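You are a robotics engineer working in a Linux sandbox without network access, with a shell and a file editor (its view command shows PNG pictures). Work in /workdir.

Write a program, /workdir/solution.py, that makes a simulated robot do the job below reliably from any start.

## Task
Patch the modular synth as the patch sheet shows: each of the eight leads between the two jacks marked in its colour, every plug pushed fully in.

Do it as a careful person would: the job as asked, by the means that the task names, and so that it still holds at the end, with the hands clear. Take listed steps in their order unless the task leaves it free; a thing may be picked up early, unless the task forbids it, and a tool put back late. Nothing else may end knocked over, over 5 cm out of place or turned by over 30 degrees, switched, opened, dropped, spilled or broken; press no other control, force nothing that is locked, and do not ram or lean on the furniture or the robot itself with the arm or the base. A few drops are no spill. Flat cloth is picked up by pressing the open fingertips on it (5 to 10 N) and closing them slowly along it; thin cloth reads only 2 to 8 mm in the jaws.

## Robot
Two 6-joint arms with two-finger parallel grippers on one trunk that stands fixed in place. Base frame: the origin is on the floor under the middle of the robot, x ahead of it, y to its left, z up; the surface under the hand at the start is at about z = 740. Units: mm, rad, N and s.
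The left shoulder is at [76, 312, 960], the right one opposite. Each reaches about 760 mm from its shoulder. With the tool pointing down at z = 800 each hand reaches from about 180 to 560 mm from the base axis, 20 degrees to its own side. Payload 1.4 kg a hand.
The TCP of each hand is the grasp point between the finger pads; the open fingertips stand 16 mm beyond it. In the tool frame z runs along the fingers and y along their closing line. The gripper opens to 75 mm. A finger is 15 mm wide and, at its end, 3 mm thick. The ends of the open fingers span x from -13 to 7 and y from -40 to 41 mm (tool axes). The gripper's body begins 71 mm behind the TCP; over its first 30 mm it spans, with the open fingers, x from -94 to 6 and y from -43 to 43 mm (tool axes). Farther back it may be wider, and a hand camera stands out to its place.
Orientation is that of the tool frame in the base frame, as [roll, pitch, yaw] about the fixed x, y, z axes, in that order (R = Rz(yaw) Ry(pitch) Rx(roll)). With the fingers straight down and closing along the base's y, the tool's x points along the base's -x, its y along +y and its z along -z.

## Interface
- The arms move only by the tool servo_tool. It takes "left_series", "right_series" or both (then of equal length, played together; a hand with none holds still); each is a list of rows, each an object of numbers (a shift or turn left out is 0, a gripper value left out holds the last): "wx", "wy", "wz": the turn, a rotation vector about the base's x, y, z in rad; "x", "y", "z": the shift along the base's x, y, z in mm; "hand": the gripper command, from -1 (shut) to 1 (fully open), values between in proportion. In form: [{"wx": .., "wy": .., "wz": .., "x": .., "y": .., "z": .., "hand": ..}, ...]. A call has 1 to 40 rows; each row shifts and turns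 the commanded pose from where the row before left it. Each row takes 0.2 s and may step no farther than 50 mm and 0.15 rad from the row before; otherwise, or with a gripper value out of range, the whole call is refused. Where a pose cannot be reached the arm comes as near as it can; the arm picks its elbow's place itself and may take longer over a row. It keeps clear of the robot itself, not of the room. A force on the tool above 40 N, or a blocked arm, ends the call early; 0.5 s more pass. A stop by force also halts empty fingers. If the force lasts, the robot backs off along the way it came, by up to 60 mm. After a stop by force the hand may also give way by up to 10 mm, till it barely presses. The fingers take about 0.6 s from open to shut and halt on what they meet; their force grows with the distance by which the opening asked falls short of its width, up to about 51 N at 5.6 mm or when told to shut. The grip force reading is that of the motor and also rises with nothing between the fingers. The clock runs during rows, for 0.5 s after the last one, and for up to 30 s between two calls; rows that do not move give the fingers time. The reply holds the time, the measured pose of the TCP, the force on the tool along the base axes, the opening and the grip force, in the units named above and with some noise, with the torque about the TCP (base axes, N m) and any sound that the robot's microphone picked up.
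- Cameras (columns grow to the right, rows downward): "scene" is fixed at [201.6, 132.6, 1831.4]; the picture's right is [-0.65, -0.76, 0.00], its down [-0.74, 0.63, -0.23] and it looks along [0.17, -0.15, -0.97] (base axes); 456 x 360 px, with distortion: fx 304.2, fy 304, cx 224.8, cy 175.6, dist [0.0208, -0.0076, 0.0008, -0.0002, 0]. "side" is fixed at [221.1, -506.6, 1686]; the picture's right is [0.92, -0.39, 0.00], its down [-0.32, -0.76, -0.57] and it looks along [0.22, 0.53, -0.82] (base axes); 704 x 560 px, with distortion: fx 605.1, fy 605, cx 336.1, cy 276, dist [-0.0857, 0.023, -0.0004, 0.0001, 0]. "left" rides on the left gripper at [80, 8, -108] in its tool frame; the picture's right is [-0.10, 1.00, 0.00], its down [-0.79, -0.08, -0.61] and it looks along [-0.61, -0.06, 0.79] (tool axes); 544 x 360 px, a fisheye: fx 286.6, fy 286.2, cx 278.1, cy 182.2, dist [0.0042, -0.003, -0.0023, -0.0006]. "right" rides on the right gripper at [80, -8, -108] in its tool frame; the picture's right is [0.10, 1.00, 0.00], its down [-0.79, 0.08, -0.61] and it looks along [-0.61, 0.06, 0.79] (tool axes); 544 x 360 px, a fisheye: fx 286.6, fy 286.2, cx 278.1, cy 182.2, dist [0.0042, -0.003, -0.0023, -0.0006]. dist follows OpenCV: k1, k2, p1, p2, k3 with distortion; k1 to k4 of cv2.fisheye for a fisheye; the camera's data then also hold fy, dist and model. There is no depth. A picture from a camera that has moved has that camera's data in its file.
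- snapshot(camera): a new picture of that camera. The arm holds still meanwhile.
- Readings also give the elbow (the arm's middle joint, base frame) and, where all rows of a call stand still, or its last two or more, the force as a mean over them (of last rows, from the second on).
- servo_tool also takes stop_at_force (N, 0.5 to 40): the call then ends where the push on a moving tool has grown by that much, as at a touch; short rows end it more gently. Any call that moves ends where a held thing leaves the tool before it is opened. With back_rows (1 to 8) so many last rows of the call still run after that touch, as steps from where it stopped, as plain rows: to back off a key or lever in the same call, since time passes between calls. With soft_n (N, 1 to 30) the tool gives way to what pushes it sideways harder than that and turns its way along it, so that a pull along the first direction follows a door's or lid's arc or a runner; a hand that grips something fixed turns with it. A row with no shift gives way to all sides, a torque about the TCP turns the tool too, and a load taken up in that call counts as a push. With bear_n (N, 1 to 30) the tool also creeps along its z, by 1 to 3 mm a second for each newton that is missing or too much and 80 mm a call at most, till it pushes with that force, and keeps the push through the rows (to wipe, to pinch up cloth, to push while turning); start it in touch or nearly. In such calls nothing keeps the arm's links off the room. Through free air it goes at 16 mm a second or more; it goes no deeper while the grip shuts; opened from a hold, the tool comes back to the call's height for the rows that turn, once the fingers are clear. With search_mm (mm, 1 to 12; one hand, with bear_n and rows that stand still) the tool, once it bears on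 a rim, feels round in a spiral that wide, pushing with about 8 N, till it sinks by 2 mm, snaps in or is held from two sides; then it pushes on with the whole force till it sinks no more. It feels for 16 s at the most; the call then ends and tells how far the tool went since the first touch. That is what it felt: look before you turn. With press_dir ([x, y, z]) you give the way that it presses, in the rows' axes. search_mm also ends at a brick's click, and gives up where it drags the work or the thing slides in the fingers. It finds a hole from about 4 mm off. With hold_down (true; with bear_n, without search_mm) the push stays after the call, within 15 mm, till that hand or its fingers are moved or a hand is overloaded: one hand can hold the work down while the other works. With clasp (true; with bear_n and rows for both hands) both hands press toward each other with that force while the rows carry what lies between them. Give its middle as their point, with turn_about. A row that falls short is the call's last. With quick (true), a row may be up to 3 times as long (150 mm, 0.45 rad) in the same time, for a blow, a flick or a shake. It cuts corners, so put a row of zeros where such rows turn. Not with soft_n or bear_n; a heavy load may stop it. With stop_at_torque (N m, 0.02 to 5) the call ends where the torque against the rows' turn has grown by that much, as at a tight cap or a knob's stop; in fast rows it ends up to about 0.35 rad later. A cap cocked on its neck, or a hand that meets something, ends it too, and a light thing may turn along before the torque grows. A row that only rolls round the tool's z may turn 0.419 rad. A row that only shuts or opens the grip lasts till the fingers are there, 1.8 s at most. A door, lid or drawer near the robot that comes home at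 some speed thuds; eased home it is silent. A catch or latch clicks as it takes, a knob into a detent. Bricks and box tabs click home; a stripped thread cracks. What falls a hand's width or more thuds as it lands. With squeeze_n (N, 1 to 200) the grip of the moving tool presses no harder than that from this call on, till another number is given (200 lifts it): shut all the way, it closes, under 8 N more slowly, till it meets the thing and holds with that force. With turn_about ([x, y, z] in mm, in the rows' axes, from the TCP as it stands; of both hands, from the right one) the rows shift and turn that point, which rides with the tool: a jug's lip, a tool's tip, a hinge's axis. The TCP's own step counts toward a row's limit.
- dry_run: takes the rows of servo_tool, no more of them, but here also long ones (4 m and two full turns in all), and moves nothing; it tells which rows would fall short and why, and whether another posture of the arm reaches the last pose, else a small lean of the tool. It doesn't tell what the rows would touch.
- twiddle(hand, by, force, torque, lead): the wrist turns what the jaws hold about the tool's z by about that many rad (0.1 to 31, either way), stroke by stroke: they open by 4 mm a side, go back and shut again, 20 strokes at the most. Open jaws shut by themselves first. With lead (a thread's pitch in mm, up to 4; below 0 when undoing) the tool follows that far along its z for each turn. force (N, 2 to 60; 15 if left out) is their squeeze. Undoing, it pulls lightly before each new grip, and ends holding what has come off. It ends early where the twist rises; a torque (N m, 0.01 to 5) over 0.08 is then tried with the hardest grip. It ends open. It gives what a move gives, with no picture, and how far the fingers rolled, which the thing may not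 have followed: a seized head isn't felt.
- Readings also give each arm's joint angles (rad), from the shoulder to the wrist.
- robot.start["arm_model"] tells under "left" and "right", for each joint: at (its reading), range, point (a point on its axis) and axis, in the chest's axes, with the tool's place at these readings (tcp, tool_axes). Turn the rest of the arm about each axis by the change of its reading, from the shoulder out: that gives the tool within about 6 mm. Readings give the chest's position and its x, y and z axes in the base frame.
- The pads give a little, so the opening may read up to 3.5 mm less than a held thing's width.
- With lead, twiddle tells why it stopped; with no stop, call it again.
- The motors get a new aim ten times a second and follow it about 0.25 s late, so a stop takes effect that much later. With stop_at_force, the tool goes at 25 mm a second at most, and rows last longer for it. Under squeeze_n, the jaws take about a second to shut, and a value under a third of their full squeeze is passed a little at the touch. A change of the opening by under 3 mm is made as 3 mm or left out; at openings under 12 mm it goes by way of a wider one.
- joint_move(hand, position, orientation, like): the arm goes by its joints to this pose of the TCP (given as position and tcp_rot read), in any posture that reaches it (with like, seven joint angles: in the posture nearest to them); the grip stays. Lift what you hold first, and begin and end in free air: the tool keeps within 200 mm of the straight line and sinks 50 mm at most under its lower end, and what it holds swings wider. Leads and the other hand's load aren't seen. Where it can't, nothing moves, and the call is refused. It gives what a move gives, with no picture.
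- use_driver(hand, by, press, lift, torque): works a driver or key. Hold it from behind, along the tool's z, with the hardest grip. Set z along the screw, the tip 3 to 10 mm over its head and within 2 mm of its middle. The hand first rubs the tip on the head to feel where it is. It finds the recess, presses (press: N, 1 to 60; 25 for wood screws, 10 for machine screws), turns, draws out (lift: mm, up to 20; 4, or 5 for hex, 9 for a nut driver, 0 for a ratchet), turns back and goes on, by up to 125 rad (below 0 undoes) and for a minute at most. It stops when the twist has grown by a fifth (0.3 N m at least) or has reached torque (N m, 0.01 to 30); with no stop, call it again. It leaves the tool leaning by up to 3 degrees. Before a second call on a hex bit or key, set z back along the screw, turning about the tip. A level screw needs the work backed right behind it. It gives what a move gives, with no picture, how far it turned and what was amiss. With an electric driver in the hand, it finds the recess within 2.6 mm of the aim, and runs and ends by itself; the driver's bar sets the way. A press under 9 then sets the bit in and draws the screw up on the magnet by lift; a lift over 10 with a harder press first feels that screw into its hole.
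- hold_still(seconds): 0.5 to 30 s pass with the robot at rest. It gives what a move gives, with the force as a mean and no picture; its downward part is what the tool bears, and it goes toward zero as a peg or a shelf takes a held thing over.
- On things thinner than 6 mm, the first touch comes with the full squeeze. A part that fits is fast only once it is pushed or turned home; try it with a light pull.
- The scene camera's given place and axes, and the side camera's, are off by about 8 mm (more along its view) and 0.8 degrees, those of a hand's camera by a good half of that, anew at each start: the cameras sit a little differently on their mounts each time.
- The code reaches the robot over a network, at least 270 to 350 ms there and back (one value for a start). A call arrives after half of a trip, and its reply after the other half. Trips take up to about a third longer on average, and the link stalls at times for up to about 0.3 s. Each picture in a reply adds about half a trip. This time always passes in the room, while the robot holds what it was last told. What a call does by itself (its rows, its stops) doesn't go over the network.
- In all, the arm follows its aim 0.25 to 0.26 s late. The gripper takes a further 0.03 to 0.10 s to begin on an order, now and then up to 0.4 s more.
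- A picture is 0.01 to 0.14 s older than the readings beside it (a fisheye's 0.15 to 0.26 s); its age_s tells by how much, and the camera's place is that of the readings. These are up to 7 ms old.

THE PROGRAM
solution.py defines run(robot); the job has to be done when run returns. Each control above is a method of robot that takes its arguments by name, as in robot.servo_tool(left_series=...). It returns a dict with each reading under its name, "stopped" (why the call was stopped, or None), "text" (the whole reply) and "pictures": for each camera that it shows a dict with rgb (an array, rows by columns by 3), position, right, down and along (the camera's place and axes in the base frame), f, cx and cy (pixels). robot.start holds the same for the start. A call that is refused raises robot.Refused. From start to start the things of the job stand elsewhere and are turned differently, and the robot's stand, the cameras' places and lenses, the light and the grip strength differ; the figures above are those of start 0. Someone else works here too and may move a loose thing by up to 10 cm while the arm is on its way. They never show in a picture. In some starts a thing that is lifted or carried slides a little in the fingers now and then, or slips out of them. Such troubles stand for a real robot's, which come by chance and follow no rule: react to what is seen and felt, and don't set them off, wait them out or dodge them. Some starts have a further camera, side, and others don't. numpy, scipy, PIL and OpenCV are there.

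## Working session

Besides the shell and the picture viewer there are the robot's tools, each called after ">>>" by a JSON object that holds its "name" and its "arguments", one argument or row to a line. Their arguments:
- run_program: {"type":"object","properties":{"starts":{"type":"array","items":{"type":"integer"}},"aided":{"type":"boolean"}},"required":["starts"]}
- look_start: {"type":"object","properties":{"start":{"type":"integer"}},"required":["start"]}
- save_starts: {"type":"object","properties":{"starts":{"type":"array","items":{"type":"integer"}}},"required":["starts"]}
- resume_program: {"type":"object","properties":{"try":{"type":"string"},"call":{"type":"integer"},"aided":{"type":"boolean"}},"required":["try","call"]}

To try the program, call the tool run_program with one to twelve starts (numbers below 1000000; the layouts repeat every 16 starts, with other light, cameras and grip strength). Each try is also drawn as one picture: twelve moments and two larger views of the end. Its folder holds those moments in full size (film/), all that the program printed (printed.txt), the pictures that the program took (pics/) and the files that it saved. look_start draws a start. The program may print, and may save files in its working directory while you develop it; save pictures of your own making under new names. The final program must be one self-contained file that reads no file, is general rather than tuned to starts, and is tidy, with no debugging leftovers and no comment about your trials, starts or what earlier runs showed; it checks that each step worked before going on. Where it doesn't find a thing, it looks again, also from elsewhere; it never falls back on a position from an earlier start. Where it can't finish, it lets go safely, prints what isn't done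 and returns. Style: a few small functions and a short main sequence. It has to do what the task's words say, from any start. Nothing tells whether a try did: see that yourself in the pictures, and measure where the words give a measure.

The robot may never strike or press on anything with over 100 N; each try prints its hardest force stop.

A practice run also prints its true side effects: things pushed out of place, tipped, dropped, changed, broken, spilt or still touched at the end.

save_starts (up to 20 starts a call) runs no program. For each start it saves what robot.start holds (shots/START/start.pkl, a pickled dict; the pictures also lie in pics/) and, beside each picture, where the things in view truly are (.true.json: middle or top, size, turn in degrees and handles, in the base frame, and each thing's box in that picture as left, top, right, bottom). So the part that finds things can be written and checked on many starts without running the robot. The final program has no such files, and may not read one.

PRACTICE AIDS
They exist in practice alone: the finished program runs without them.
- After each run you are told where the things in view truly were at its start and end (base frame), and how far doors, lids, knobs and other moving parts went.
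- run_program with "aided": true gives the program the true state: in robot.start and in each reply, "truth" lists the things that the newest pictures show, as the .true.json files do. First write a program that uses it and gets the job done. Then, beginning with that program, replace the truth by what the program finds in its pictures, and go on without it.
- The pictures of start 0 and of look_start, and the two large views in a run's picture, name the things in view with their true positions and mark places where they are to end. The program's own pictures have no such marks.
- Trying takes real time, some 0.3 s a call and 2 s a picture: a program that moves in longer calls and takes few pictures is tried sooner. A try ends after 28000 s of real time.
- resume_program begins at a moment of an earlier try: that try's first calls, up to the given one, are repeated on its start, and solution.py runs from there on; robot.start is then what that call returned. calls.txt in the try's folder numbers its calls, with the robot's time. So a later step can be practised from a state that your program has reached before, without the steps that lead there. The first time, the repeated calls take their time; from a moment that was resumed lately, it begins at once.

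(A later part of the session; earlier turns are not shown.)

```bash
cd /workdir && cat src/c_panel.py src/d_plugs.py
```

```text
# ---------------------------------------------------------------- the hand in its own camera

def nominal_mount(hand):
    s = SIDE[hand]
    R = np.array([[-0.0976 * s, -0.787, -0.6092], [0.9952, -0.0772 * s, -0.0597 * s], [0, -0.612, 0.7908]])
    return np.array([80, 8 * s, -108.0]), Rotation.from_matrix(R).as_matrix()


def fit_mount(hand, pictures):
    """The camera's true place on the gripper, from the outline of the open fingers."""
    z = np.arange(14, -31, -2.0)
    outer = np.interp(-z, [-14, -10, -5, 0, 10, 20, 30], [40.1, 40.8, 41.7, 42.4, 44.4, 48.2, 52.45])
    back = np.interp(-z, [-14, -10, 0, 30], [-7, -11, -18.9, -36.9])
    edges = []
    for s in (1, -1):
        for line, lighter in ((np.c_[7 + 0 * z, s * outer, z], s), (np.c_[back, s * 37.5 + 0 * z, z], -s)):
            edges += [(*p, *a, 0, lighter, 0) for p, a in zip(line, unit(np.gradient(line, axis=0)))]
        edges += [(x, s * 37.5, 16, 1, 0, 0, 0, -s, 0.5) for x in (-3, 0, 3)]
        edges += [(7, s * 38.6, 16, 0, 1, 0, 0, 0, 1)] * 4
    X, along, lighter = np.split(np.array(edges), 3, axis=1)
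    view = View(dict(pictures[0], rgb=np.max([p['rgb'] for p in pictures], axis=0)), *nominal_mount(hand))
    fit_regions(view, np.r_[X + 2 * lighter, X + 5 * lighter, X - 1.2 * lighter],
                np.repeat([1, 1, -1], len(X)), view.t, 7, 0.01)
    met, seen = fit_edges(view, X, along, lighter, 10, 0.01, (4, 3, 2, 2))
    return (view.t, view.R) if met > 0.6 * seen else None


def gripper_mask(view, opening):
    """Marks the pixels that the fingers and the gripper's body hide; the view is in tool axes."""
    clear = np.zeros(view.grey.shape, np.float32)
    clear[3:300, 3:-3] = 1
    for s in (1, -1):
        outline = [(7, 16, 3), (-5, 16, 2), (7, 0, 6), (7, -20, 12), (-31, -20, 8), (7, -40, 23), (7, -62, 30),
                   (-60, -50, 20)]
        corners = np.array([(x, s * (opening / 2 + y), z) for x, z, thick in outline for y in (0, thick)])
        cv2.fillConvexPoly(clear, cv2.convexHull(view.project(corners).astype(np.int32)), 0)
    cv2.fillConvexPoly(clear, cv2.convexHull(view.project(np.array(
        [(x, y, z) for x in (8, -60) for y in (-55, 55) for z in (-58, -80)])).astype(np.int32)), 0)
    return cv2.erode(clear, np.ones((3, 3)))


# ---------------------------------------------------------------- the synth's panel

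MODULE = 55.0
ROWS = (-44.6, -10.5)
DARK_MODULES = (1, 4)
NUT = 2.0


def module_tone(y):
    return np.where(np.isin((3 * MODULE - y) // MODULE, DARK_MODULES), -1.0, 1.0)


def panel_regions():
    """Points of the panel and of its black front wall, with their tone."""
    x, y = grid([-59, -51, -38, -33, -23, -18, -3, 6, 15, 51, 59], (np.arange(48) - 23.5) * MODULE / 8)
    tone = module_tone(y) * np.where((x > -54) & (x < -28), -1, 1)
    wall_y, wall_z = grid(np.arange(-154, 155, 14.0), [-4, -14, -30])
    return (np.r_[np.c_[x, y, 0 * x], np.c_[0 * wall_y - 65, wall_y, wall_z]], np.r_[tone, -np.ones(len(wall_y))])


def panel_edges():
    """Points on the panel's edges, each with the edge's direction and its lighter side."""
    edges = []
    for y in np.add.outer((np.arange(6) - 2.5) * MODULE, np.arange(-21, 22, 6)).ravel():
        tone = module_tone(y)
        edges += [(-27.5, y, 0, 0, 1, 0, tone, 0, 0), (-54.7, y, 0, 0, 1, 0, -tone, 0, 0)]
        if tone > 0:
            edges.append((-63.05, y, 0, 0, 1, 0, 1, 0, 0))
    for y in MODULE * np.array([-3, -2, -1, 1, 2, 3]):
        lighter = np.sign(module_tone(y + 1) - module_tone(y - 1)) if abs(y) < 150 else -np.sign(y)
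        edges += [(x, y, 0, 1, 0, 0, 0, lighter, 0) for x in np.r_[-61, -58, -23:61:5]]
    return np.split(np.array(edges, float), 3, axis=1)


def search_panel(view, xs, height, slope, scale):
    """Rough place and axes of the panel, or of its drawing, wherever it is in the picture."""
    X, tone = panel_regions()
    X, tone = scale * X[X[:, 2] == 0][::5], tone[X[:, 2] == 0][::5]
    image = np.dstack([cv2.GaussianBlur(view.grey, (0, 0), 2), view.clear])
    places = np.stack(grid(xs, np.arange(-330, 331, 9.0), [height]), 1)
    found = []
    for yaw in np.radians(np.arange(-30, 31, 4)):
        axes = about(2, yaw) @ about(1, -slope)
        values = sample(image, view.project(places[:, None] + X @ axes.T))
        likeness = correlation(values[..., 0], tone, values[..., 1] > 0.99)
        found.append((likeness.max(), places[likeness.argmax()], axes))
    return max(found, key=lambda f: f[0])[1:]


def register(view, frame, shift, lean, scale=1.0):
    """Moves the view's camera to where the panel in that frame says it is; tells whether that worked."""
    place, axes = frame
    t0, R0 = view.t, view.R
    X, tone = panel_regions()
    used = (X[:, 2] == 0) | (scale == 1)
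    points, along, lighter = panel_edges()
    fit_regions(view, place + scale * X[used] @ axes.T, tone[used], view.t + 130 * view.R[:, 2], shift, lean)
    view.met, seen = fit_edges(view, place + scale * points @ axes.T, along @ axes.T, lighter @ axes.T, shift, lean)
    if view.met < max(70, 0.35 * seen, min(7 * norm(view.t - t0), 120)):
        view.t, view.R, view.met = t0, R0, 0
    return view.met > 0


def locate_panel(view, xs, height, slope=0.0, scale=1.0):
    """The frame of the panel, or of its drawing, as this view's camera sees it; None if it doesn't."""
    place, axes = search_panel(view, xs, height, slope, scale)
    t0, R0 = view.t, view.R
    register(view, (place, axes), 12, 0.05, scale)
    back, t = R0 @ view.R.T, view.t
    view.t, view.R = t0, R0
    return (t0 + back @ (place - t), back @ axes) if view.met > 120 else None


def jack_place(jack):
    row, column = jack
    return np.array([ROWS[row], (5.5 - column) * MODULE / 2, NUT])


# ---------------------------------------------------------------- colours and the patch sheet

CHROMA = {'red': (1.0, 0.55), 'orange': (0.52, 0.82), 'yellow': (0.05, 1.1), 'green': (-0.74, 0.14),
          'blue': (-0.42, -0.72), 'purple': (0.34, -0.52), 'pink': (0.46, -0.04)}
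COLOURS = (*CHROMA, 'black')
SHEET_SLOPE, SHEET_SCALE = np.radians(60), 1.195


def chroma(rgb):
    r, g, b = np.moveaxis(np.log(rgb + 12), -1, 0)
    return np.stack([r - g, (r + g) / 2 - b], -1)


def likeness_to(colour, tint):
    """0 for no trace of the colour, 1 for its full strength."""
    aim = np.array(CHROMA[colour])
    along = tint @ unit(aim)
    across = np.abs(tint @ unit([aim[1], -aim[0]]))
    return along / norm(aim) * np.clip(2 - across / (0.07 + 0.16 * np.abs(along)), 0, 1)


def read_sheet(view, frame):
    """The two jacks of each colour, as (row, column); None unless every mark is plain to see."""
    place, axes = frame
    jacks = [(row, column) for row in (0, 1) for column in range(12)]
    ring = heading(np.arange(12) * np.pi / 6)
    dots = SHEET_SCALE * np.array([jack_place(j) * [1, 1, 0] for j in jacks])[:, None]
    inner, middle, outer = (view.project(place + (dots + r * ring) @ axes.T) for r in (2.0, 3.8, 7.6))
    if sample(view.clear, outer).min() < 0.5:
        return None
    rim = np.median(sample(view.rgb, outer), 1)
    white = np.median(chroma(rim[np.argsort(-rim.sum(1))[:12]]), 0)
    tint = chroma(sample(view.rgb, inner).mean(1)) - white
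    marks = {colour: likeness_to(colour, tint) for colour in CHROMA}
    marks['black'] = (np.median(sample(view.grey, outer), 1) - sample(view.grey, middle).mean(1)) * (norm(tint) < 0.3)
    patch = {}
    for colour, strength in marks.items():
        order = np.argsort(-strength)
        if strength[order[1]] < max(0.25, 1.4 * strength[order[2]]):
            return None
        patch[colour] = sorted(jacks[i] for i in order[:2])
    return patch if len({j for pair in patch.values() for j in pair}) == 2 * len(COLOURS) else None


# ---------------------------------------------------------------- plugs in pictures

PIN = 14.0
MIDDLE = 24.0
UNKNOWN = 0.3
SYNTH_SHARES = {'black': [(-182, 182)], 'orange': [(-180, -166), (166, 180)]}
Plug = namedtuple('Plug', 'middle axis score')


def covered(view, X):
    """Marks the pixels of a solid that these points fill."""
    mask = np.zeros_like(view.clear)
    uv = view.project(X).astype(int)
    uv = uv[(uv >= 0).all(1) & (uv < mask.shape[::-1]).all(1)]
    mask[uv[:, 1], uv[:, 0]] = 1
    return cv2.morphologyEx(mask, cv2.MORPH_CLOSE, np.ones((13, 13)))


def colour_map(bench, view, colour):
    """How much each pixel looks like a loose part of that lead; zero where the background could not tell."""
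    rgb = cv2.GaussianBlur(view.rgb, (0, 0), 0.6)
    if colour == 'black':
        light = rgb.mean(2)
        around = cv2.morphologyEx(light, cv2.MORPH_CLOSE, np.ones((27, 27)))
        like = np.clip((0.85 - light / (around + 1)) / 0.45, 0, 1) * (norm(chroma(rgb) - view.white) < 0.25)
    else:
        like = np.clip(1.4 * likeness_to(colour, chroma(rgb) - view.white) - 0.25, 0, 1)
    broad = cv2.dilate(cv2.erode(np.float32(like > 0.3), np.ones((27, 27))), np.ones((61, 61)))
    known = view.clear * (1 - broad)
    alike = [((-67, a, -51), (67, b, 3)) for a, b in SYNTH_SHARES.get(colour, [])]
    alike += [(jack_place(j) - [6, 6, 0], jack_place(j) + [6, 6, 30]) for j in bench.patch[colour] if j in bench.plugged]
    for low, high in alike:
        known *= 1 - covered(view, bench.place(np.stack(grid(*np.linspace(low, high, 60).T), 1)))
    return ((like - UNKNOWN) * known).astype(np.float32)


def plug_pattern():
    """Points around a plug's outline: length from the tip, offset to the side, weight, shift with the view."""
    parts = [([16, 20, 24, 28, 32], [-3.6, 3.6], 0.8, 0), ([15.2], [-3, 0, 3], 0.3, 1), ([39, 44, 50], [0], 0.3, 0),
             ([16, 20, 24, 28, 32], [-6.5, 6.5], -0.6, 0), ([12.6], [-3.2, 3.2], -0.3, 1),
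             ([4, 9], [0], -0.2, 1), ([40, 45], [-5.2, 5.2], -0.3, -1)]
    return np.array([(s, t, w / len(ss) / len(ts), k) for ss, ts, w, k in parts for s in ss for t in ts]).T / [
        [1], [1], [1.4], [1]]


PATTERN = plug_pattern()


def plug_score(sights, middle, axis):
    """How well plugs with these middles and axes (toward the tip) fit the (view, colour map) pairs; at most 1."""
    length, aside, weight, shift = PATTERN
    total = 0
    for view, image in sights:
        ray = unit(middle - view.t)
        across = np.cross(axis, ray)
        bulge = 4 * np.abs((axis * ray).sum(-1)) / np.maximum(norm(across), 0.3)
        ahead = MIDDLE - length + shift * bulge[..., None]
        X = middle[..., None, :] + ahead[..., None] * axis[..., None, :] + aside[:, None] * unit(across)[..., None, :]
        total = total + sample(image, view.project(X)) @ weight
    return total / len(sights)


def refine_plug(sights, middle, axis, shift=2.0, lean=0.15):
    """The best fit near a guess. One view leaves the plug's distance and its lean toward the camera as they are."""
    ray = unit(middle - sights[0][0].t)
    along = np.outer(ray, ray)
    free, swing = (np.eye(3), np.eye(3)) if len(sights) > 1 else (np.eye(3) - along, along)

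    def plugs(x):
        return middle + x[..., :3] @ free, turn(x[..., 3:] @ swing) @ axis

    def score(x):
        middles, axes = plugs(x)
        sunk = TABLE + 1 - middles[:, 2] - np.minimum(MIDDLE * axes[:, 2], -10 * axes[:, 2] - 3)
        return plug_score(sights, middles, axes) - 0.02 * np.maximum(sunk, 0) * (len(sights) > 1)

    best, value = maximise(score, [shift] * 3 + [lean] * 3, 8, 150)
    return Plug(*plugs(best), value)


def laid_flat(plug, view):
    """The plug that lies flat on the table and looks the same in this view."""
    ends = view.at_height(view.project(plug.middle + np.outer([0, 10], plug.axis)), TABLE + 4.5)
    return Plug(ends[0], unit(ends[1] - ends[0]), plug.score)


def find_plugs(sights, allowed):
    """The plugs that these sights show, the best first. With one sight they are taken to lie on the table."""
    view, image = sights[0]
    heights, slopes = ([4.5], [0]) if len(sights) == 1 else (np.arange(3, 78, 4), [0, 22, 45, 68, 88])
    rows, columns = np.nonzero(cv2.blur(image, (3, 3)) > 0.2)
    middles = np.concatenate([view.at_height(np.c_[columns, rows], TABLE + z) for z in heights])
    middles = middles[allowed(middles)]
    if len(middles) == 0:
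        return []
    thick = sum(sample(cv2.GaussianBlur(m, (0, 0), 2.5) - cv2.GaussianBlur(m, (0, 0), 9), v.project(middles))
                for v, m in sights)
    middles = middles[np.argsort(-thick)[:8000]]
    middles = middles[np.sort(np.unique(middles // 2.5, axis=0, return_index=True)[1])[:800]]
    axes = np.concatenate([np.cos(s) * heading(np.linspace(0, 2 * np.pi, int(1 + 24 * np.cos(s)), False))
                           - np.sin(s) * UP for s in np.radians(slopes)])
    scores = np.stack([plug_score(sights, middles, axis + 0 * middles) for axis in axes], 1)
    fits, plugs = [], []
    for _ in range(6):
        i, j = np.unravel_index(scores.argmax(), scores.shape)
        fits.append(refine_plug(sights, middles[i], axes[j]))
        scores[norm(middles - fits[-1].middle) < 8] = scores[i] = -1
    for fit in sorted(fits, key=lambda plug: -plug.score):
        pixels = [view.project(plug.middle + np.outer(np.arange(-22, 15, 4), plug.axis)) for plug in plugs]
        apart = 7 * view.focal[0] / norm(fit.middle - view.t)
        if fit.score > 0.5 and all(norm(line - view.project(fit.middle)).min() > apart for line in pixels):
            flat = len(sights) == 1 or (fit.middle[2] < TABLE + 8 and abs(fit.axis[2]) < 0.17)
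            plugs.append(laid_flat(fit, view) if flat else fit)
    return plugs[:2]


def held_tip(views, mount, tip, axis):
    """The tip of a held plug in tool axes, from the dark outline that all these views share; and its contrast."""
    camera = View(views[0].picture, *mount)
    image = np.log(np.max([view.rgb.min(2) for view in views], axis=0) + 20)
    outline = [(13.3, y, -1, 0) for y in (-3.6, -3, -2.4, 2.4, 3, 3.6)] + [(0, 0, -1, 0)] * 2
    outline += [(s, k * 1.7, 0, k) for s in (3, 6, 9, 12) for k in (-1, 1)] + [(14.3, k * 4.4, 0, k) for k in (-1, 1)]
    X, outward = np.moveaxis(np.reshape(outline, (-1, 2, 2)) @ [-axis, [0, 1, 0]], 1, 0)
    along, aside = grid(np.arange(-9, 9, 0.1), np.arange(-1.5, 1.5, 0.1))
    tips = tip * [1, 0, 1] + np.outer(along, axis) + np.outer(aside, [0, 1, 0])
    contrast = sum(k * sample(image, camera.project(tips[:, None] + X + k * d * outward))
                   for k in (1, -1) for d in (0.3, 0.7)).mean(1) / 2
    return tips[contrast.argmax()], contrast.max()


def held_plug(views, poses, tip, axis, ray, doubt):
    """The tip and axis of a held plug in tool axes, and how clearly these views from the side show its pin.

    The tip lies on the ray, and the axis is off by about doubt. Each view but the first has a tool pose, and is
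    compared with those before it."""
    depth, swing = grid(np.arange(-10, 10, 0.25), np.radians(np.arange(-27, 28, 1.5)))
    tips, axes = tip + np.outer(depth, ray), about(1, swing) @ axis
    length, aside = grid([1, 3, 5, 7, 9, 11], [-2.7, -1, 1, 2.7])
    images = [view.rgb / view.rgb.mean() for view in views]
    total = -0.01 * (swing / doubt) ** 2
    for i, (view, (p, R)) in enumerate(zip(views[1:], poses), 1):
        window = np.ix_(*[np.clip(np.arange(-60, 60) + int(c), 0, size - 1)
                          for c, size in zip(view.project(p + R @ tip)[::-1], view.grey.shape)])
        change = np.min([np.abs(images[i] - np.median(images[i][window] / (earlier[window] + 1e-3)) * earlier).mean(2)
                         for earlier in images[:i]], axis=0)
        change = np.minimum(change / 0.25, 1) - 0.4
        for finger in np.swapaxes(finger_points(9)[:70].reshape(-1, 2, 5, 3), 0, 1):
            hull = cv2.convexHull(view.project(carried(p, R, finger.reshape(-1, 3))).round().astype(np.int32))
            cv2.polylines(cv2.fillConvexPoly(change, hull, 0), [hull], True, 0, 2)
        ends, ways = p + tips @ R.T, axes @ R.T
        across = unit(np.cross(ways, ends - view.t))
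        X = ends[:, None] - length[:, None] * ways[:, None] + aside[:, None] * across[:, None]
        total = total + sample(change, view.project(X)) @ np.sign(2 - np.abs(aside)) / 12 / len(poses)
    best = total.argmax()
    return tips[best], axes[best], total[best]
```

```bash
cd /workdir && cat src/e_arm.py src/f_survey.py
```

```text
# ---------------------------------------------------------------- moving an arm

STIFFNESS = np.array([280, 280, 350, 11.5, 11.5, 11.5]) * 1000.0


class Setback(Exception):
    """A step didn't work and has to be tried anew."""


def as_rows(steps):
    return [dict(zip(('x', 'y', 'z', 'wx', 'wy', 'wz'), map(float, step))) for step in steps]


def finger_points(opening):
    """Points on the fingers: ten at each height, five of them on each finger, from the ends up to the heels."""
    z = np.array([16, 10, 4, -3, -11, -20, -29, -37, -43, -47, -50.0])
    back = np.interp(-z, [-16, 0, 20, 29, 37, 44, 50], [-4.5, -20, -40, -50, -61, -76, -95])
    thick = np.interp(-z, [-16, 0, 20, 40, 50], [3, 6, 12, 21, 25])
    return np.array([(x, s * (opening / 2 + y), zi) for zi, b, t in zip(z, back, thick) for s in (1, -1)
                     for x, y in ((7, 0), (7, t), (b / 2, 0.85 * t), (b, 0), (b, 0.7 * t))])


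def hand_points(opening):
    """Points on the fingers, the gripper's body, its motor and the camera."""
    body = grid(np.linspace(8, -95, 7), np.linspace(-45, 45, 5), [-66, -88])
    motor, camera = grid([-16, -55, -95], [-28, 28], [-110, -141]), grid([62, 98], [-26, 26], [-92, -128])
    return np.r_[finger_points(opening), np.c_[body, motor, camera].T]


def carried(p, R, X):
    """Where points given in tool axes are, for each tool pose."""
    return p[..., None, :] + X @ np.swapaxes(R, -1, -2)


class Arm:
    """An arm and its camera. Its poses are the readings, corrected by what the camera last saw of the panel."""

    def __init__(self, robot, hand):
        self.robot, self.hand, self.reading = robot, hand, robot.start
        self.offset, self.usual_offset, self.sights = np.zeros(6), np.zeros(6), []
        self.mount, self.white = nominal_mount(hand), np.zeros(2)
        self.parked = inverse(hand, np.array([260, 460 * SIDE[hand], 977]), DOWN)[0]
        self.command, self.force, self.snapped = None, np.zeros(3), False
        self.tip = self.axis = self.doubt = self.width = None

    def read(self, name):
        return np.array(self.reading[f'{self.hand}_{name}'])

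    def joints(self):
        R = Rotation.from_euler('xyz', self.read('tcp_rot')).as_matrix()
        return inverse(self.hand, self.read('position'), R)[0] + self.offset

    def pose(self):
        return forward(self.hand, self.joints())[:2]

    def radial(self, point):
        return np.arctan2(point[..., 1] - 300 * SIDE[self.hand], point[..., 0] - 60)

    def slant(self):
        return np.arctan2(self.axis[0], self.axis[2])

    def tip_place(self):
        p, R = self.pose()
        return p + R @ self.tip

    def holds_plug(self):
        return 7 < self.read('opening') < 10

    def outline(self, q):
        """Balls that fill the hand and the forearm: middles and radii."""
        p, R, links = forward(self.hand, q)
        hand = carried(p, R, hand_points(10)[::6])
        forearm = np.linspace(links[..., 1, :], links[..., 2, :], 4, axis=-2)
        return np.concatenate([hand, forearm, links[..., 3:, :]], -2), np.repeat([12, 50], [hand.shape[-2], 5])

    def steps(self, path):
        p, R, _ = forward(self.hand, path)
        return np.c_[np.diff(p, axis=0), rotvec(R[1:] @ R[:-1].transpose(0, 2, 1))]

    def send(self, rows):
        try:
            self.reading = self.robot.servo_tool(**{self.hand + '_series': rows})
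        except self.robot.Refused:
            raise Setback('a move was refused')
        self.snapped |= 'snap' in str(self.reading.get('heard'))
        if self.reading['stopped']:
            self.command = None
            raise Setback('a move was stopped')

    def follow(self, goals, step=35.0, opening=None, still=0):
        """Moves through these joint angles."""
        self.offset = self.offset + (self.usual_offset - self.offset) * min(1, norm(goals[-1] - self.joints()) ** 2)
        path = [self.joints()]
        for goal in goals:
            steps = self.steps(np.linspace(path[-1], goal, 21) - self.offset)
            count = np.ceil(20 * max(norm(steps[:, :3]).max() / step, norm(steps[:, 3:]).max() / 0.13, 0.01))
            path += list(np.linspace(path[-1], goal, int(count) + 1)[1:])
        self.command, self.force = None, np.zeros(3)
        rows = as_rows(self.steps(np.array(path + [path[-1]] * still) - self.offset))
        if opening is not None:
            rows[0]['hand'] = opening / 37.5 - 1
        for i in range(0, len(rows), 40):
            self.send(rows[i:i + 40])

    def solve(self, p, R):
        q, margin = inverse(self.hand, p, R)
        if margin < 0:
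            raise Setback('a pose is out of reach')
        return q

    def move(self, p, R, **options):
        self.follow([self.solve(p, R)], **options)

    def shift(self, by, **options):
        """Moves by this much, or by as large a part of it as is within reach."""
        p, R = self.pose()
        q, margin = inverse(self.hand, p + np.outer([1, 0.75, 0.5, 0.25, 0], by), R)
        self.follow([q[np.argmax(margin > 0)]], **options)

    def grip(self, opening):
        self.width = 0 if opening == 0 else None
        self.send([{'hand': opening / 37.5 - 1}])
        if opening == 0:
            self.width = self.read('opening')

    def nudge(self, shift, push=(0, 0, 0), spin=0.0):
        """Shifts the command, and leads the soft joints so that the held tip pushes that much more."""
        J = jacobian(self.hand, self.joints(), self.tip_place())
        if self.command is None:
            self.command = self.joints() - self.offset
        goal = self.command + np.linalg.solve(J, np.r_[shift, 0, 0, spin]) + J[:3].T @ push / STIFFNESS
        steps = self.steps(np.linspace(self.command, goal, 3))
        self.command, self.force = goal, self.force + push
        self.send(as_rows(steps) + [{'x': 0}])

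    def relax(self):
        """Takes back what the nudges have led the joints by."""
        for rows in (5, 2, 1):
            if self.command is not None:
                last, self.command = self.command, self.joints() - self.offset
                self.send(as_rows(self.steps(np.linspace(last, self.command, rows + 1))))
        self.command, self.force = None, np.zeros(3)

    def eye(self, picture, opening):
        """A view in tool axes."""
        view = View(picture, *self.mount)
        view.clear, view.white = gripper_mask(view, opening), self.white
        return view

    def picture(self):
        """A new view, placed by the arm's pose."""
        view = self.eye(self.robot.snapshot(camera=self.hand)['pictures'][self.hand], float(self.read('opening')))
        p, R = self.pose()
        view.t, view.R, view.joints = p + R @ view.t, R @ view.R, self.joints() - self.offset
        return view

    def tool_of(self, view):
        R = view.R @ self.mount[1].T
        return view.t - R @ self.mount[0], R

    def trust(self, view):
        p, R = self.tool_of(view)
        self.offset = inverse(self.hand, p, R)[0] - view.joints
        if view.met > 120 and self.command is None and all(norm(view.joints - s[0]) > 0.15 for s in self.sights):
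            self.sights.append((view.joints, p, R))


# ---------------------------------------------------------------- the bench and the room it leaves

TRUNK_FRONT = 110.0


def box_distance(X, low, high):
    beyond = np.maximum(np.subtract(low, X), X - high)
    return norm(np.maximum(beyond, 0)) + np.minimum(beyond.max(-1), 0)


class Bench:
    """What is known of the synth, the sheet and the leads."""

    def __init__(self, robot):
        self.arms = {hand: Arm(robot, hand) for hand in SIDE}
        self.synth = self.sheet = self.table = None
        self.patch, self.seen = {}, {}
        self.plugged, self.seated = set(), set()

    def place(self, X):
        return self.synth[0] + np.asarray(X) @ self.synth[1].T

    def local(self, X):
        return (X - self.synth[0]) @ self.synth[1]

    def jack(self, jack):
        return self.place(jack_place(jack))

    def open_jacks(self, colour):
        return [jack for jack in self.patch[colour] if jack not in self.plugged]

    def before_synth(self, y, distance):
        """The point on the table that lies so far before the synth's front wall, at that y of the synth's."""
        return self.place([-65 - distance, y, TABLE - PANEL])

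    def room(self, X):
        """Distance to the synth with its knobs and plugs, and to the sheet."""
        Y = self.local(X)
        room = np.minimum(box_distance(Y, [-66, -176, -99], [66, 176, 1]),
                          box_distance(Y, [26, -160, 0], [43, 160, 17]))
        near = room < 90
        for jack in self.plugged:
            foot = jack_place(jack)
            room[near] = np.minimum(room[near], box_distance(Y[near], foot, foot + 28 * UP) - 5)
        if self.sheet:
            Y = (X - self.sheet[0]) @ self.sheet[1]
            room = np.minimum(room, box_distance(Y, [-195, -220, -200], [125, 220, 0]))
        return room

    def clearance(self, arm, p, R, opening, touch=0.0):
        """For tool poses: joint angles, room to the joints' limits, and the hand's distance from everything.

        The fingers may touch the table, and their ends may come nearer to the synth than the rest by touch."""
        q, margin = inverse(arm.hand, p, R)
        points = hand_points(opening)
        X, links = carried(p, R, points), forward(arm.hand, q)[2][..., 1:, :]
        gaps = [self.room(X) + touch * (points[:, 2] > -12), X[..., points[:, 2] < -60, 2] - TABLE,
                X[..., 0] - TRUNK_FRONT, np.minimum(self.room(links), links[..., 2] - TABLE) - 45]
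        return q, margin, np.concatenate(gaps, -1).min(-1)

    def look(self, arm, shift=7.0):
        """A view from the arm; where it shows enough of the panel, that corrects the arm's pose."""
        view = arm.picture()
        if shift and register(view, self.synth, shift, 0.02):
            arm.trust(view)
        return view


def raised(arm, q, height):
    """Joint angles that bring the hand's lowest point up to a height, drawing back where the reach ends."""
    p, R, _ = forward(arm.hand, q)
    rise = max(0, height - carried(p, R, hand_points(20))[:, 2].min())
    back, part = grid(np.arange(0, 150, 10), [1, 0.75, 0.5, 0.25, 0])
    qs, margin = inverse(arm.hand, p + np.outer(part * rise, UP) - np.outer(back, heading(arm.radial(p))), R)
    return qs[np.argmin(back + 2 * rise * (1 - part) + 1e4 * (margin < 0.03))] if margin.max() >= 0.03 else q


def park(arm):
    if norm(arm.joints() - arm.parked) > 0.25:
        arm.follow([raised(arm, arm.joints(), 930), arm.parked])


def travel(bench, arm, goal, **options):
    """Goes up, across and down to the goal, the other arm out of the way."""
    park(bench.arms[OTHER[arm.hand]])
    arm.follow([raised(arm, arm.joints(), 910), raised(arm, goal, 910), goal], **options)


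def around(point, x, y, z=0):
    return point + np.stack(grid([-x, 0, x], [-y, 0, y], np.unique([-z, z])), 1)


def viewpoint(bench, arm, targets, offset, beside=None):
    """Joint angles that put the camera at about that offset from the targets, with them and the panel in sight."""
    eye, middle = arm.eye(arm.robot.start['pictures'][arm.hand], 0), targets.mean(0)
    free = np.minimum(cv2.distanceTransform(eye.clear.astype(np.uint8), cv2.DIST_L2, 3) / 30, 1)
    marks = bench.place(np.stack(grid([-55, -28, 20], np.arange(-150, 151, 30), [0]), 1))

    def poses(x):
        R = leaning(arm.radial(middle) + x[..., 3], 0.45 + x[..., 4])
        return middle + offset + norm(offset) * x[..., :3] - R @ arm.mount[0], R

    def score(x):
        p, R = poses(x)
        q, margin, gap = bench.clearance(arm, p, R, 10)
        if beside is not None:
            balls, radii = arm.outline(q)
            gap = np.minimum(gap, (norm(balls[:, :, None] - beside[0]) - radii[:, None] - beside[1]).min((1, 2)))
        seen, panel = (sample(free, eye.project((X - p[:, None]) @ R)) for X in (targets, marks))
        return (6 * seen.mean(1) + 2 * np.minimum((panel > 0.2).mean(1), 0.7) - 8 * norm(x[:, :3]) ** 2
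                - 0.2 * x[:, 3] ** 2 - 30 * np.maximum(0.12 - margin, 0)
                - 0.2 * np.maximum(40 - gap, 0) - 0.05 * np.maximum(830 - p[:, 2], 0))

    return arm.solve(*poses(maximise(score, [0.15, 0.15, 0.15, 0.5, 0.4], 8, 200)[0]))

# ---------------------------------------------------------------- getting to know the bench

def calibrate_camera(bench, arm):
    """Fits the camera's mount from pictures of the open fingers over the table."""
    pictures = [arm.robot.start['pictures'][arm.hand]]
    for y in (330, 250, 170):
        travel(bench, arm, arm.solve(np.array([380, SIDE[arm.hand] * y, 930]), leaning(0, 0.14)), opening=75)
        pictures.append(arm.robot.snapshot(camera=arm.hand)['pictures'][arm.hand])
        mount = fit_mount(arm.hand, pictures)
        if mount:
            arm.mount = mount
            return


def sight_synth(bench, arm):
    """A view with the whole panel in it, and the panel's frame as that view has it."""
    s = SIDE[arm.hand]
    for x, y, lean in ((470, 100, 0.38), (450, 0, 0.45), (450, 200, 0.38), (420, 100, 0.2)):
        travel(bench, arm, arm.solve(np.array([x, s * y, 930]), leaning(-0.35 * s, lean)), opening=0)
        view = arm.picture()
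        frame = locate_panel(view, np.arange(410, 700, 7.0), PANEL)
        if frame and view.met > 170:
            return view, frame
    raise Setback('the synth was not found')


def panel_white(view, frame):
    X, tone = panel_regions()
    uv = view.project(frame[0] + X[(tone > 0) & (np.abs(X[:, 1] + MODULE / 2) > MODULE / 2)] @ frame[1].T)
    return np.median(chroma(sample(view.rgb, uv[sample(view.clear, uv) > 0.99])), 0)


def levelled(frame):
    return np.r_[frame[0][:2], PANEL], about(2, rotvec(frame[1])[2])


def calibrate_arms(bench):
    """Corrects the synth's place and the joints' readings, so that they agree best with all views of the panel."""
    def misses(x):
        D, parts = about(2, x[2]), [x[3:] / 0.035]
        for arm, offset in zip(bench.arms.values(), x[3:].reshape(2, 6)):
            q, seen_p, seen_R = map(np.array, zip(*arm.sights))
            p, R, _ = forward(arm.hand, q + offset)
            parts += [(seen_p @ D.T + [*x[:2], 0] - p) / 1.5, rotvec(D @ seen_R @ R.transpose(0, 2, 1)) / 0.008]
        return np.concatenate(parts, axis=None)

    x = least_squares(misses, np.zeros(15), loss='soft_l1', x_scale='jac').x
    D, shift = about(2, x[2]), np.r_[x[:2], 0]
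    say('calibrate', D @ bench.synth[0] + shift - bench.synth[0], np.degrees(x[2]), np.degrees(x[3:]).round(1), [len(a.sights) for a in bench.arms.values()])
    bench.synth = D @ bench.synth[0] + shift, D @ bench.synth[1]
    for arm, offset in zip(bench.arms.values(), x[3:].reshape(2, 6)):
        arm.sights = [(q, D @ p + shift, D @ R) for q, p, R in arm.sights]
        arm.offset = arm.usual_offset = offset


def find_synth(bench):
    for arm in bench.arms.values():
        calibrate_camera(bench, arm)
        outer = arm.picture()
        inner, frame = sight_synth(bench, arm)
        arm.white, bench.synth = panel_white(inner, frame), bench.synth or levelled(frame)
        for view in (outer, inner):
            if register(view, frame, 8, 0.02):
                view.t, view.R = bench.place((view.t - frame[0]) @ frame[1]), bench.synth[1] @ frame[1].T @ view.R
                arm.trust(view)
        if not arm.sights:
            raise Setback('the synth was not seen clearly')
    calibrate_arms(bench)


def check_synth(bench):
    """Notices if the synth has been moved."""
    arm = bench.arms['left' if bench.synth[0][1] > 0 else 'right']
    travel(bench, arm, viewpoint(bench, arm, around(bench.synth[0], 60, 160), np.array([-170, 0, 200])), opening=0)
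    view = arm.picture()
    frame = locate_panel(view, np.arange(410, 700, 7.0), PANEL)
    say('check synth', view.met, frame and frame[0] - bench.synth[0])
    if frame and (norm(frame[0] - bench.synth[0]) > 9 or norm(rotvec(frame[1] @ bench.synth[1].T)) > 0.04):
        bench.synth = levelled(frame)


def read_patch(bench):
    """Reads the sheet from one place after another until two readings agree."""
    readings = []
    for aside, distance in ((60, 300), (0, 270), (120, 330), (-40, 300), (60, 380), (150, 270)) * 2:
        for arm in list(bench.arms.values())[::-1 if bench.synth[0][1] < 0 else 1]:
            middle = bench.sheet[0] if bench.sheet else bench.synth[0] + [250, 0, 115]
            offset = np.array([-distance, aside * SIDE[arm.hand], 85])
            travel(bench, arm, viewpoint(bench, arm, around(middle - 15 * UP, 0, 190, 45), offset), opening=0)
            view = arm.picture()
            frame = locate_panel(view, np.arange(660, 960, 10.0), 907, SHEET_SLOPE, SHEET_SCALE)
            patch = frame and read_sheet(view, frame)
            say('sheet', view.met, bool(patch))
            if patch:
                bench.sheet = frame
                if patch in readings:
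                    bench.patch = patch
                    return
                readings.append(patch)
                break
    raise Setback('the patch sheet could not be read')


# ---------------------------------------------------------------- finding a lead

def free_space(bench):
    return lambda X: (X[:, 0] > 290) & (X[:, 0] < 800) & (np.abs(X[:, 1]) < 650) & (bench.room(X) > 0)


def look_at(bench, point, span, offset):
    arm = bench.arms['left' if point[1] + offset[1] > 0 else 'right']
    travel(bench, arm, viewpoint(bench, arm, around(point, span, span), offset), opening=0, still=1)
    return bench.look(arm)


def survey_leads(bench):
    """Notes roughly where each loose lead lies, and the part of the table that they show to be there."""
    best = {}
    for s in (1, -1):
        for x, y in ((400, 110), (400, 300), (540, 290), (660, 290)):
            view = look_at(bench, np.array([x, bench.synth[0][1] + s * y, TABLE]), 100, np.array([-130, 0, 290]))
            for colour in [colour for colour in COLOURS if len(bench.open_jacks(colour)) == 2]:
                plugs = find_plugs([(view, colour_map(bench, view, colour))], free_space(bench))
                if sum(plug.score - 0.45 for plug in plugs) > best.get(colour, 0):
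                    best[colour] = sum(plug.score - 0.45 for plug in plugs)
                    bench.seen[colour] = np.mean([plug.middle for plug in plugs], axis=0)
    if bench.table is None:
        known = np.array([*bench.seen.values(), bench.before_synth(-150, 90), bench.before_synth(150, 90)])
        bench.table = known.min(0), known.max(0)
    say('survey', {c: (bench.seen[c][:2].round().tolist(), round(float(v), 2)) for c, v in best.items()})


def lying_plugs(bench, colour, place):
    view = look_at(bench, place, 70, np.array([-90, 0, 245]))
    return find_plugs([(view, colour_map(bench, view, colour))], free_space(bench))


def measured_plugs(bench, colour, place):
    """The plugs near a place, however they are tilted, from the best pair of views that both show the panel."""
    sights, found = [], []
    for offset in ((-120, 110, 190), (-120, -110, 190), (-10, 140, 200), (-10, -140, 200)):
        view = look_at(bench, place + 15 * UP, 60, np.array(offset) + RNG.normal(0, 12, 3))
        if view.met:
            sight = view, colour_map(bench, view, colour)
            found += [find_plugs([sight, other], free_space(bench)) for other in sights if norm(other[0].t - view.t) > 90]
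            sights.append(sight)
        found = sorted(filter(None, found), key=lambda plugs: -plugs[0].score)
        say('met', view.met, [round(float(plugs[0].score), 2) for plugs in found])
        if found and found[0][0].score > 0.68:
            break
    return found[0] if found else []


def searches(bench, colour, flat):
    """The ways and places in which to look for a lead's loose plugs, one after the other."""
    fixed = [jack for jack in bench.patch[colour] if jack in bench.plugged]
    if fixed:
        yield measured_plugs, bench.seen[colour]
        for aside, distance in ((110, 40), (-110, 40), (0, -65)):
            yield measured_plugs, bench.before_synth(jack_place(fixed[0])[1] + aside, distance)
        return
    if colour in bench.seen:
        for method in (lying_plugs, measured_plugs)[::1 if flat else -1]:
            yield method, bench.seen.get(colour)
    survey_leads(bench)
    if colour in bench.seen:
        yield lying_plugs, bench.seen[colour]


def find_lead(bench, colour, flat):
    for method, place in searches(bench, colour, flat):
        plugs = method(bench, colour, place)[:len(bench.open_jacks(colour))]
        say('found', colour, [(q.middle.round(), round(np.degrees(np.arctan2(q.axis[1], q.axis[0]))), round(np.degrees(np.arcsin(-q.axis[2]))), round(q.score, 2).item()) for q in plugs], truth(colour))
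        if plugs:
            bench.seen[colour] = plugs[0].middle
            return [plug for plug in plugs if plug.score > plugs[0].score - 0.2]
    raise Setback('the lead was not found')
```

```bash
cd /workdir && cat src/g_take.py
```

```text
# ---------------------------------------------------------------- taking a plug

GRIP_POINT = np.array([-2, 0, 11.7])
TIP_REACH = 26.5
NARROW, WIDE = 16.0, 44.0
Grasp = namedtuple('Grasp', 'cost p R way opening')


def is_lying(plug):
    return plug.axis[2] > -0.25


def best_hold(bench, arm, plug, holds):
    """The best pose for the fingers around a plug, or None.

    Each hold has its own cost, the slant of the fingers to the plug, their twist, distance from the tip and opening."""
    index, roll = grid(np.arange(len(holds)), np.radians(np.arange(-180, 180, 5)))
    cost, slant, twist, reach, opening = np.array(holds, float)[index].T
    slant, axis = np.radians(slant)[:, None], about(2, np.radians(twist)) @ plug.axis
    level = unit(np.cross(axis, UP) + [1e-6, 0, 0])
    way = np.cos(roll)[:, None] * np.cross(axis, level) + np.sin(roll)[:, None] * level
    x, z = np.sin(slant) * axis - np.cos(slant) * way, np.cos(slant) * axis + np.sin(slant) * way
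    R, way = np.stack([x, np.cross(z, x), z], -1), np.sign(slant) * way
    sunk = max(0, TABLE + 4.5 - plug.middle[2])
    corner = np.clip((slant % np.pi - 1.5) / 0.7, 0, 1) * [6, 0, 0.8]
    p = plug.middle + sunk * UP + (MIDDLE - reach)[:, None] * axis - (R @ (GRIP_POINT + corner)[..., None])[..., 0]
    before = p - 40 * way + 10 * UP
    margin = np.minimum(inverse(arm.hand, p, R)[1], inverse(arm.hand, before, R)[1])
    gap, dig = np.full(len(p), -np.inf), np.zeros(len(p))
    for width in np.unique(opening):
        i = np.flatnonzero((opening == width) & (margin > 0.05) & (way[:, 2] < 0.2))
        dig[i] = TABLE - carried(p[i], R[i], finger_points(width))[..., 2].min(1)
        i = i[dig[i] < 3]
        gap[i] = np.minimum(bench.clearance(arm, p[i], R[i], width, 5)[2], bench.clearance(arm, before[i], R[i], WIDE)[2])
    cost += np.maximum(dig, 0) + np.maximum(14 - gap, 0) / 4 + 4 * np.maximum(0.25 - margin, 0) + 0.7 * (1 + way[:, 2])
    i = np.argmin(cost + 1e3 * (gap < 4))
    return Grasp(cost[i], p[i] - sunk * UP, R[i], way[i], opening[i]) if gap[i] >= 4 else None


def plan_grasp(bench, arm, plug, loose=False):
    """The best way to take a plug, or None. A loose grasp serves for moving the lead, not for plugging."""
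    if loose:
        holds = [(abs(slant - 85) / 30 + flip / 90 + abs(twist) / 8 + (MIDDLE - reach) / 3,
                  slant - flip, twist, reach, 22 + twist ** 2 / 130)
                 for slant in (58, 72, 90, 108, 122, 133) for flip in (0, 180)
                 for twist in (0, -22, 22, -40, 40, -54, 54, -66, 66) for reach in (MIDDLE, 20)]
    elif is_lying(plug):
        holds = [(abs(slant - 52) / 5, slant, 0, TIP_REACH, NARROW) for slant in (46, 49, 52, 55, 57.5, 60)]
    else:
        holds = [(abs(slant - 45) / 9 + (TIP_REACH - reach) / 3 + (opening == NARROW), slant, 0, reach, opening)
                 for slant in (41, 45, 49, 53, 57) for reach in (TIP_REACH, 23.5) for opening in (NARROW, 28)]
    return best_hold(bench, arm, plug, holds)


def look_closer(bench, arm, colour, plug, shift):
    view = bench.look(arm, 0)
    found = refine_plug([(view, colour_map(bench, view, colour))], plug.middle, plug.axis, shift, 0.03 * shift)
    say('closer', found.middle - plug.middle, np.degrees(np.arccos(min(1, found.axis @ plug.axis))), found.score)
    if found.score < 0.45:
        raise Setback('the plug is no longer there')
    return laid_flat(found, view)._replace(middle=found.middle) if plug.axis[2] == 0 else found


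def descend(arm, goal, R, way, beyond):
    """Goes along the way in short steps, to so far beyond the goal or until the hand is held up."""
    most, stalls = min(11 - arm.read('force') @ way, 15), 0
    for _ in range(10):
        left = (goal - arm.pose()[0]) @ way
        arm.move(goal + (3.5 - left) * way, R)
        now = (goal - arm.pose()[0]) @ way
        stalls = stalls + 1 if left - now < 1.5 else 0
        say('down', now, (arm.pose()[0] - goal) @ R[:, 1], arm.read('force'), arm.read('moment') @ R[:, 1])
        if now < 1.5 - beyond or stalls > np.clip(now // 2.5, 0, 2) or -arm.read('force') @ way > most:
            return


def approach(bench, arm, colour, plug, loose):
    """Brings the open fingers close to a plug; gives the plug as last seen and the grasp for it."""
    grasp = plan_grasp(bench, arm, plug, loose)
    travel(bench, arm, arm.solve(grasp.p - 55 * grasp.way + 10 * UP, grasp.R), opening=0, still=1)
    say('met', bench.look(arm).met)
    arm.move(grasp.p - 38 * grasp.way + 5 * UP, grasp.R, opening=max(WIDE, grasp.opening), step=10, still=2)
    near = look_closer(bench, arm, colour, plug, 5.0)
    again = plan_grasp(bench, arm, near, loose)
    if again and norm(rotvec(again.R @ grasp.R.T)) < 0.5:
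        plug, grasp = near, again
    elif near.axis @ plug.axis < 0.98:
        raise Setback('the plug lies otherwise than it seemed')
    arm.move(grasp.p + near.middle - plug.middle - 18 * grasp.way, grasp.R, step=10, opening=max(32, grasp.opening), still=1)
    near = look_closer(bench, arm, colour, near, 1.5)
    return near, grasp._replace(p=grasp.p + near.middle - plug.middle)


def take(bench, arm, colour, plug, loose=False):
    """Grips a plug and notes how it sits in the fingers."""
    plug, grasp = approach(bench, arm, colour, plug, loose)
    lying = plug.middle[2] < TABLE + 10
    arm.move(grasp.p - (9 if lying else 6) * grasp.way, grasp.R, opening=grasp.opening, step=5, still=1)
    descend(arm, grasp.p, grasp.R, grasp.way, 12 if lying else 3.5)
    if lying and arm.read('moment') @ grasp.R[:, 1] < -0.7:
        steeper = grasp.R @ about(1, -0.08)
        say('steeper')
        descend(arm, grasp.p + (grasp.R - steeper) @ GRIP_POINT, steeper, grasp.way, 12)
    bench.look(arm, 0)
    p, R = arm.pose()
    short = (grasp.p - p) @ grasp.way
    arm.axis = about(1, 0 if lying else 0.07) @ unit((plug.axis @ R) * [1, 0, 1])
    arm.tip = ((plug.middle - lying * (short - 3) * grasp.way - p) @ R) * [1, 0, 1] + MIDDLE * arm.axis
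    arm.doubt = 0.07 if lying else 0.11
    arm.grip(0)
    say('opening', arm.read('opening'), 'tip', arm.tip, 'slant', np.degrees(arm.slant()), 'cost', grasp.cost, 'way', grasp.way, 'short', short, grasp.opening)
    if not arm.holds_plug():
        raise Setback('the plug was missed')
    arm.shift(25 * UP - 15 * grasp.way, step=12)
    if short > 4.5 and not lying and not loose:
        raise Setback('the grip is too shallow')


def let_go(arm):
    arm.grip(30)
    arm.shift(-30 * arm.pose()[1][:, 2], step=12)
    arm.follow([raised(arm, arm.joints(), 860)], step=20)


# ---------------------------------------------------------------- carrying a lead

HANGING = 1130.0


def carry(arm, goals, step=25.0):
    arm.follow(goals, step=step)
    if arm.read('opening') < arm.width - 1.5:
        raise Setback('the lead did not stay in the fingers')


def hanging_over(arm, point, height):
    """Joint angles from which the loose end of a held lead hangs above a point, or as near as can be."""
    lean, back = grid(np.radians([45, 35, 25, 55, 15]), np.arange(0, 200, 10))
    azimuth = arm.radial(point)
    p = np.r_[point[:2], height] - np.outer(np.sign(arm.axis[0]) * 50 + back, heading(azimuth))
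    q, margin = inverse(arm.hand, p, leaning(azimuth, lean))
    return q[np.argmin(back + 30 * np.abs(lean - lean[0]) + 1e4 * (margin < 0.05))]


def swing_over(bench, arm, colour, landing):
    """Lifts a whole lead clear of the others, and lowers its free end onto a point."""
    start = bench.seen[colour]
    corner = np.array([min(start[0], landing[0]), start[1], TABLE])
    carry(arm, [raised(arm, arm.joints(), 900), hanging_over(arm, start, HANGING)])
    bench.seen[colour] = landing
    carry(arm, [hanging_over(arm, corner, HANGING), hanging_over(arm, landing, HANGING), hanging_over(arm, landing, 900)])


def tilted(azimuth, slope):
    return np.cos(slope) * heading(azimuth) - np.sin(slope) * UP


def resting(point, azimuth, slope):
    """A plug over a point of the table, its tip touching the table."""
    return Plug(point + (4.5 + 19 * np.sin(slope)) * UP, tilted(azimuth, slope), 1)


def handy_places(bench, colour):
    """Ways for a loose lead's plug to lie so that an arm can take it and plug it in, each with its cost."""
    others = [place for other, place in bench.seen.items() if other != colour and len(bench.open_jacks(other)) == 2]
    low, high = bench.table
    for taker, costs in reachable_jacks(bench, colour).items():
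        for x, y, side in zip(*grid(low[0] + np.array([10, 40]), np.arange(low[1], high[1], 45), [1, -1])):
            point = np.array([x, y, TABLE])
            azimuth = taker.radial(point) + 1.55 * side
            grasps = [plan_grasp(bench, taker, resting(point, azimuth + error, 0)) for error in (0, -0.3, 0.3)]
            if grasps[0]:
                cost = sum(grasp.cost if grasp else 8 for grasp in grasps) / 2 + min(costs.values())
                cost += 2 * np.cos(azimuth) + sum(3 for place in others if norm(place - point) < 70)
                yield from ((cost + 4 * slope, resting(point, azimuth, slope)) for slope in (0, 0.4, 0.8))


def tethered_places(bench, jack):
    """Ways for a plug to stand before the synth while the lead's other end is in that jack, each with its cost."""
    for aside, swing, slope in zip(*grid([0, -35, 35, -70, 70], [0, -0.7, 0.7, -1.4, 1.4], [0.75, 0.4, 1.05])):
        point = bench.before_synth(jack_place(jack)[1] + aside, 55)
        azimuth = np.arctan2(*(point - bench.jack(jack))[1::-1]) + swing
        yield abs(aside) / 50 + 3 * abs(swing) + 5 * abs(slope - 0.75), resting(point, azimuth, slope)


def lay_down(bench, arm, colour):
    """Sets the held plug on the table where it is easy to take."""
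    fixed = [jack for jack in bench.patch[colour] if jack in bench.plugged]
    hold = [(0, np.degrees(arm.slant()), 0, (arm.tip - GRIP_POINT) @ arm.axis, 30)]
    choices = [(cost + 0.4 * grasp.cost + RNG.random(), plug, grasp)
               for cost, plug in (tethered_places(bench, fixed[0]) if fixed else handy_places(bench, colour))
               for grasp in [best_hold(bench, arm, plug, hold)] if grasp]
    if not choices:
        raise Setback('there is no place to lay the plug')
    _, plug, grasp = min(choices, key=lambda choice: choice[0])
    say('lay', plug.middle, np.degrees(np.arctan2(plug.axis[1], plug.axis[0])), np.degrees(np.arcsin(-plug.axis[2])), _)
    if not fixed:
        y = np.clip(plug.middle[1] - 210 * np.sign(plug.axis[1]), bench.table[0][1], bench.table[1][1])
        swing_over(bench, arm, colour, np.array([bench.table[0][0] + 40, y, TABLE]))
    bench.seen[colour] = plug.middle
    set_down(arm, grasp, 10 if is_lying(plug) else 2)


def set_down(arm, grasp, beyond):
    above = arm.solve(grasp.p - 40 * grasp.way + 10 * UP, grasp.R)
    carry(arm, [raised(arm, arm.joints(), 840), raised(arm, above, 820), above], 20)
    arm.move(grasp.p + 14 * UP, grasp.R, step=8, still=1)
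    descend(arm, grasp.p, grasp.R, -UP, beyond)
    let_go(arm)


def cord_parts(bench, colour, plug):
    """Short straight parts of a loose lead's cord, away from its plugs; each is given like a plug."""
    view = look_at(bench, plug.middle - 130 * plug.axis, 70, np.array([-110, 0, 260]))
    X = view.at_height(np.argwhere(colour_map(bench, view, colour) > 0.15)[:, ::-1], TABLE + 2)
    X = X[free_space(bench)(X) & (np.abs(norm(X - plug.middle) - 150) < 60)]
    for point in RNG.permutation(X)[:120]:
        near = X[norm(X - point) < 10]
        spread, axes = np.linalg.svd(near - near.mean(0), full_matrices=False)[1:]
        if len(near) > 15 and spread[0] > 2.5 * spread[1]:
            yield Plug(near.mean(0) + 2.5 * UP, axes[0], 1)


def take_cord(bench, colour, plug):
    """Grips a loose lead near the middle of its cord; gives the arm."""
    holds = [(abs(slant - 108) / 30 + abs(twist) / 10, slant - flip, twist, MIDDLE, 28)
             for slant in (90, 108, 122, 133) for flip in (0, 180) for twist in (0, -20, 20)]
    arm = bench.arms['left' if plug.middle[1] - 150 * plug.axis[1] > 0 else 'right']
    choices = [(grasp.cost - norm(part.middle - plug.middle) / 25, grasp)
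               for part in cord_parts(bench, colour, plug) for grasp in [best_hold(bench, arm, part, holds)] if grasp]
    if not choices:
        raise Setback('no part of the lead can be reached')
    grasp = min(choices, key=lambda choice: choice[0])[1]
    say('cord', len(choices), grasp.cost, grasp.p, grasp.R[:, 2], grasp.R[:, 1])
    travel(bench, arm, arm.solve(grasp.p + 45 * UP, grasp.R), opening=grasp.opening, still=1)
    say('met', bench.look(arm).met)
    arm.move(grasp.p + 9 * UP, grasp.R, step=10, still=1)
    descend(arm, grasp.p, grasp.R, -UP, 12)
    arm.grip(0)
    arm.follow([raised(arm, arm.joints(), TABLE + 80)], step=15, still=1)
    view, arm.axis = bench.look(arm, 0), UP
    beside = carried(*arm.pose(), np.stack(grid([0], np.arange(-12, 12), np.arange(5, 30)), 1))
    say('cord opening', arm.read('opening'), (sample(colour_map(bench, view, colour), view.project(beside)) > 0.05).sum())
    if sample(colour_map(bench, view, colour), view.project(beside)).max() < 0.05:
        raise Setback('the cord was missed')
    return arm


def fetch_by_cord(bench, colour, plug):
    """Lifts a lead whose plugs are out of reach by its cord, and lays it down where they are easy to take."""
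    arm = take_cord(bench, colour, plug)
    holds = [(0, slant, 0, MIDDLE, 30) for slant in (108, -72)]
    bends = [(cost, plug, Plug(plug.middle - 170 * plug.axis, np.cross(plug.axis, UP), 1))
             for cost, plug in handy_places(bench, colour) if is_lying(plug)]
    low, high = bench.table[0] - [20, 90, 99], bench.table[1] + 90
    choices = [(cost + 0.4 * grasp.cost + RNG.random(), plug, grasp) for cost, plug, bend in bends
               for grasp in [best_hold(bench, arm, bend, holds)] if grasp and box_distance(bend.middle, low, high) < 0]
    if not choices:
        raise Setback('there is no place to lay the lead')
    _, plug, grasp = min(choices, key=lambda choice: choice[0])
    say('lay', plug.middle, np.degrees(np.arctan2(plug.axis[1], plug.axis[0])), _)
    swing_over(bench, arm, colour, plug.middle)
    set_down(arm, grasp, 0)
```

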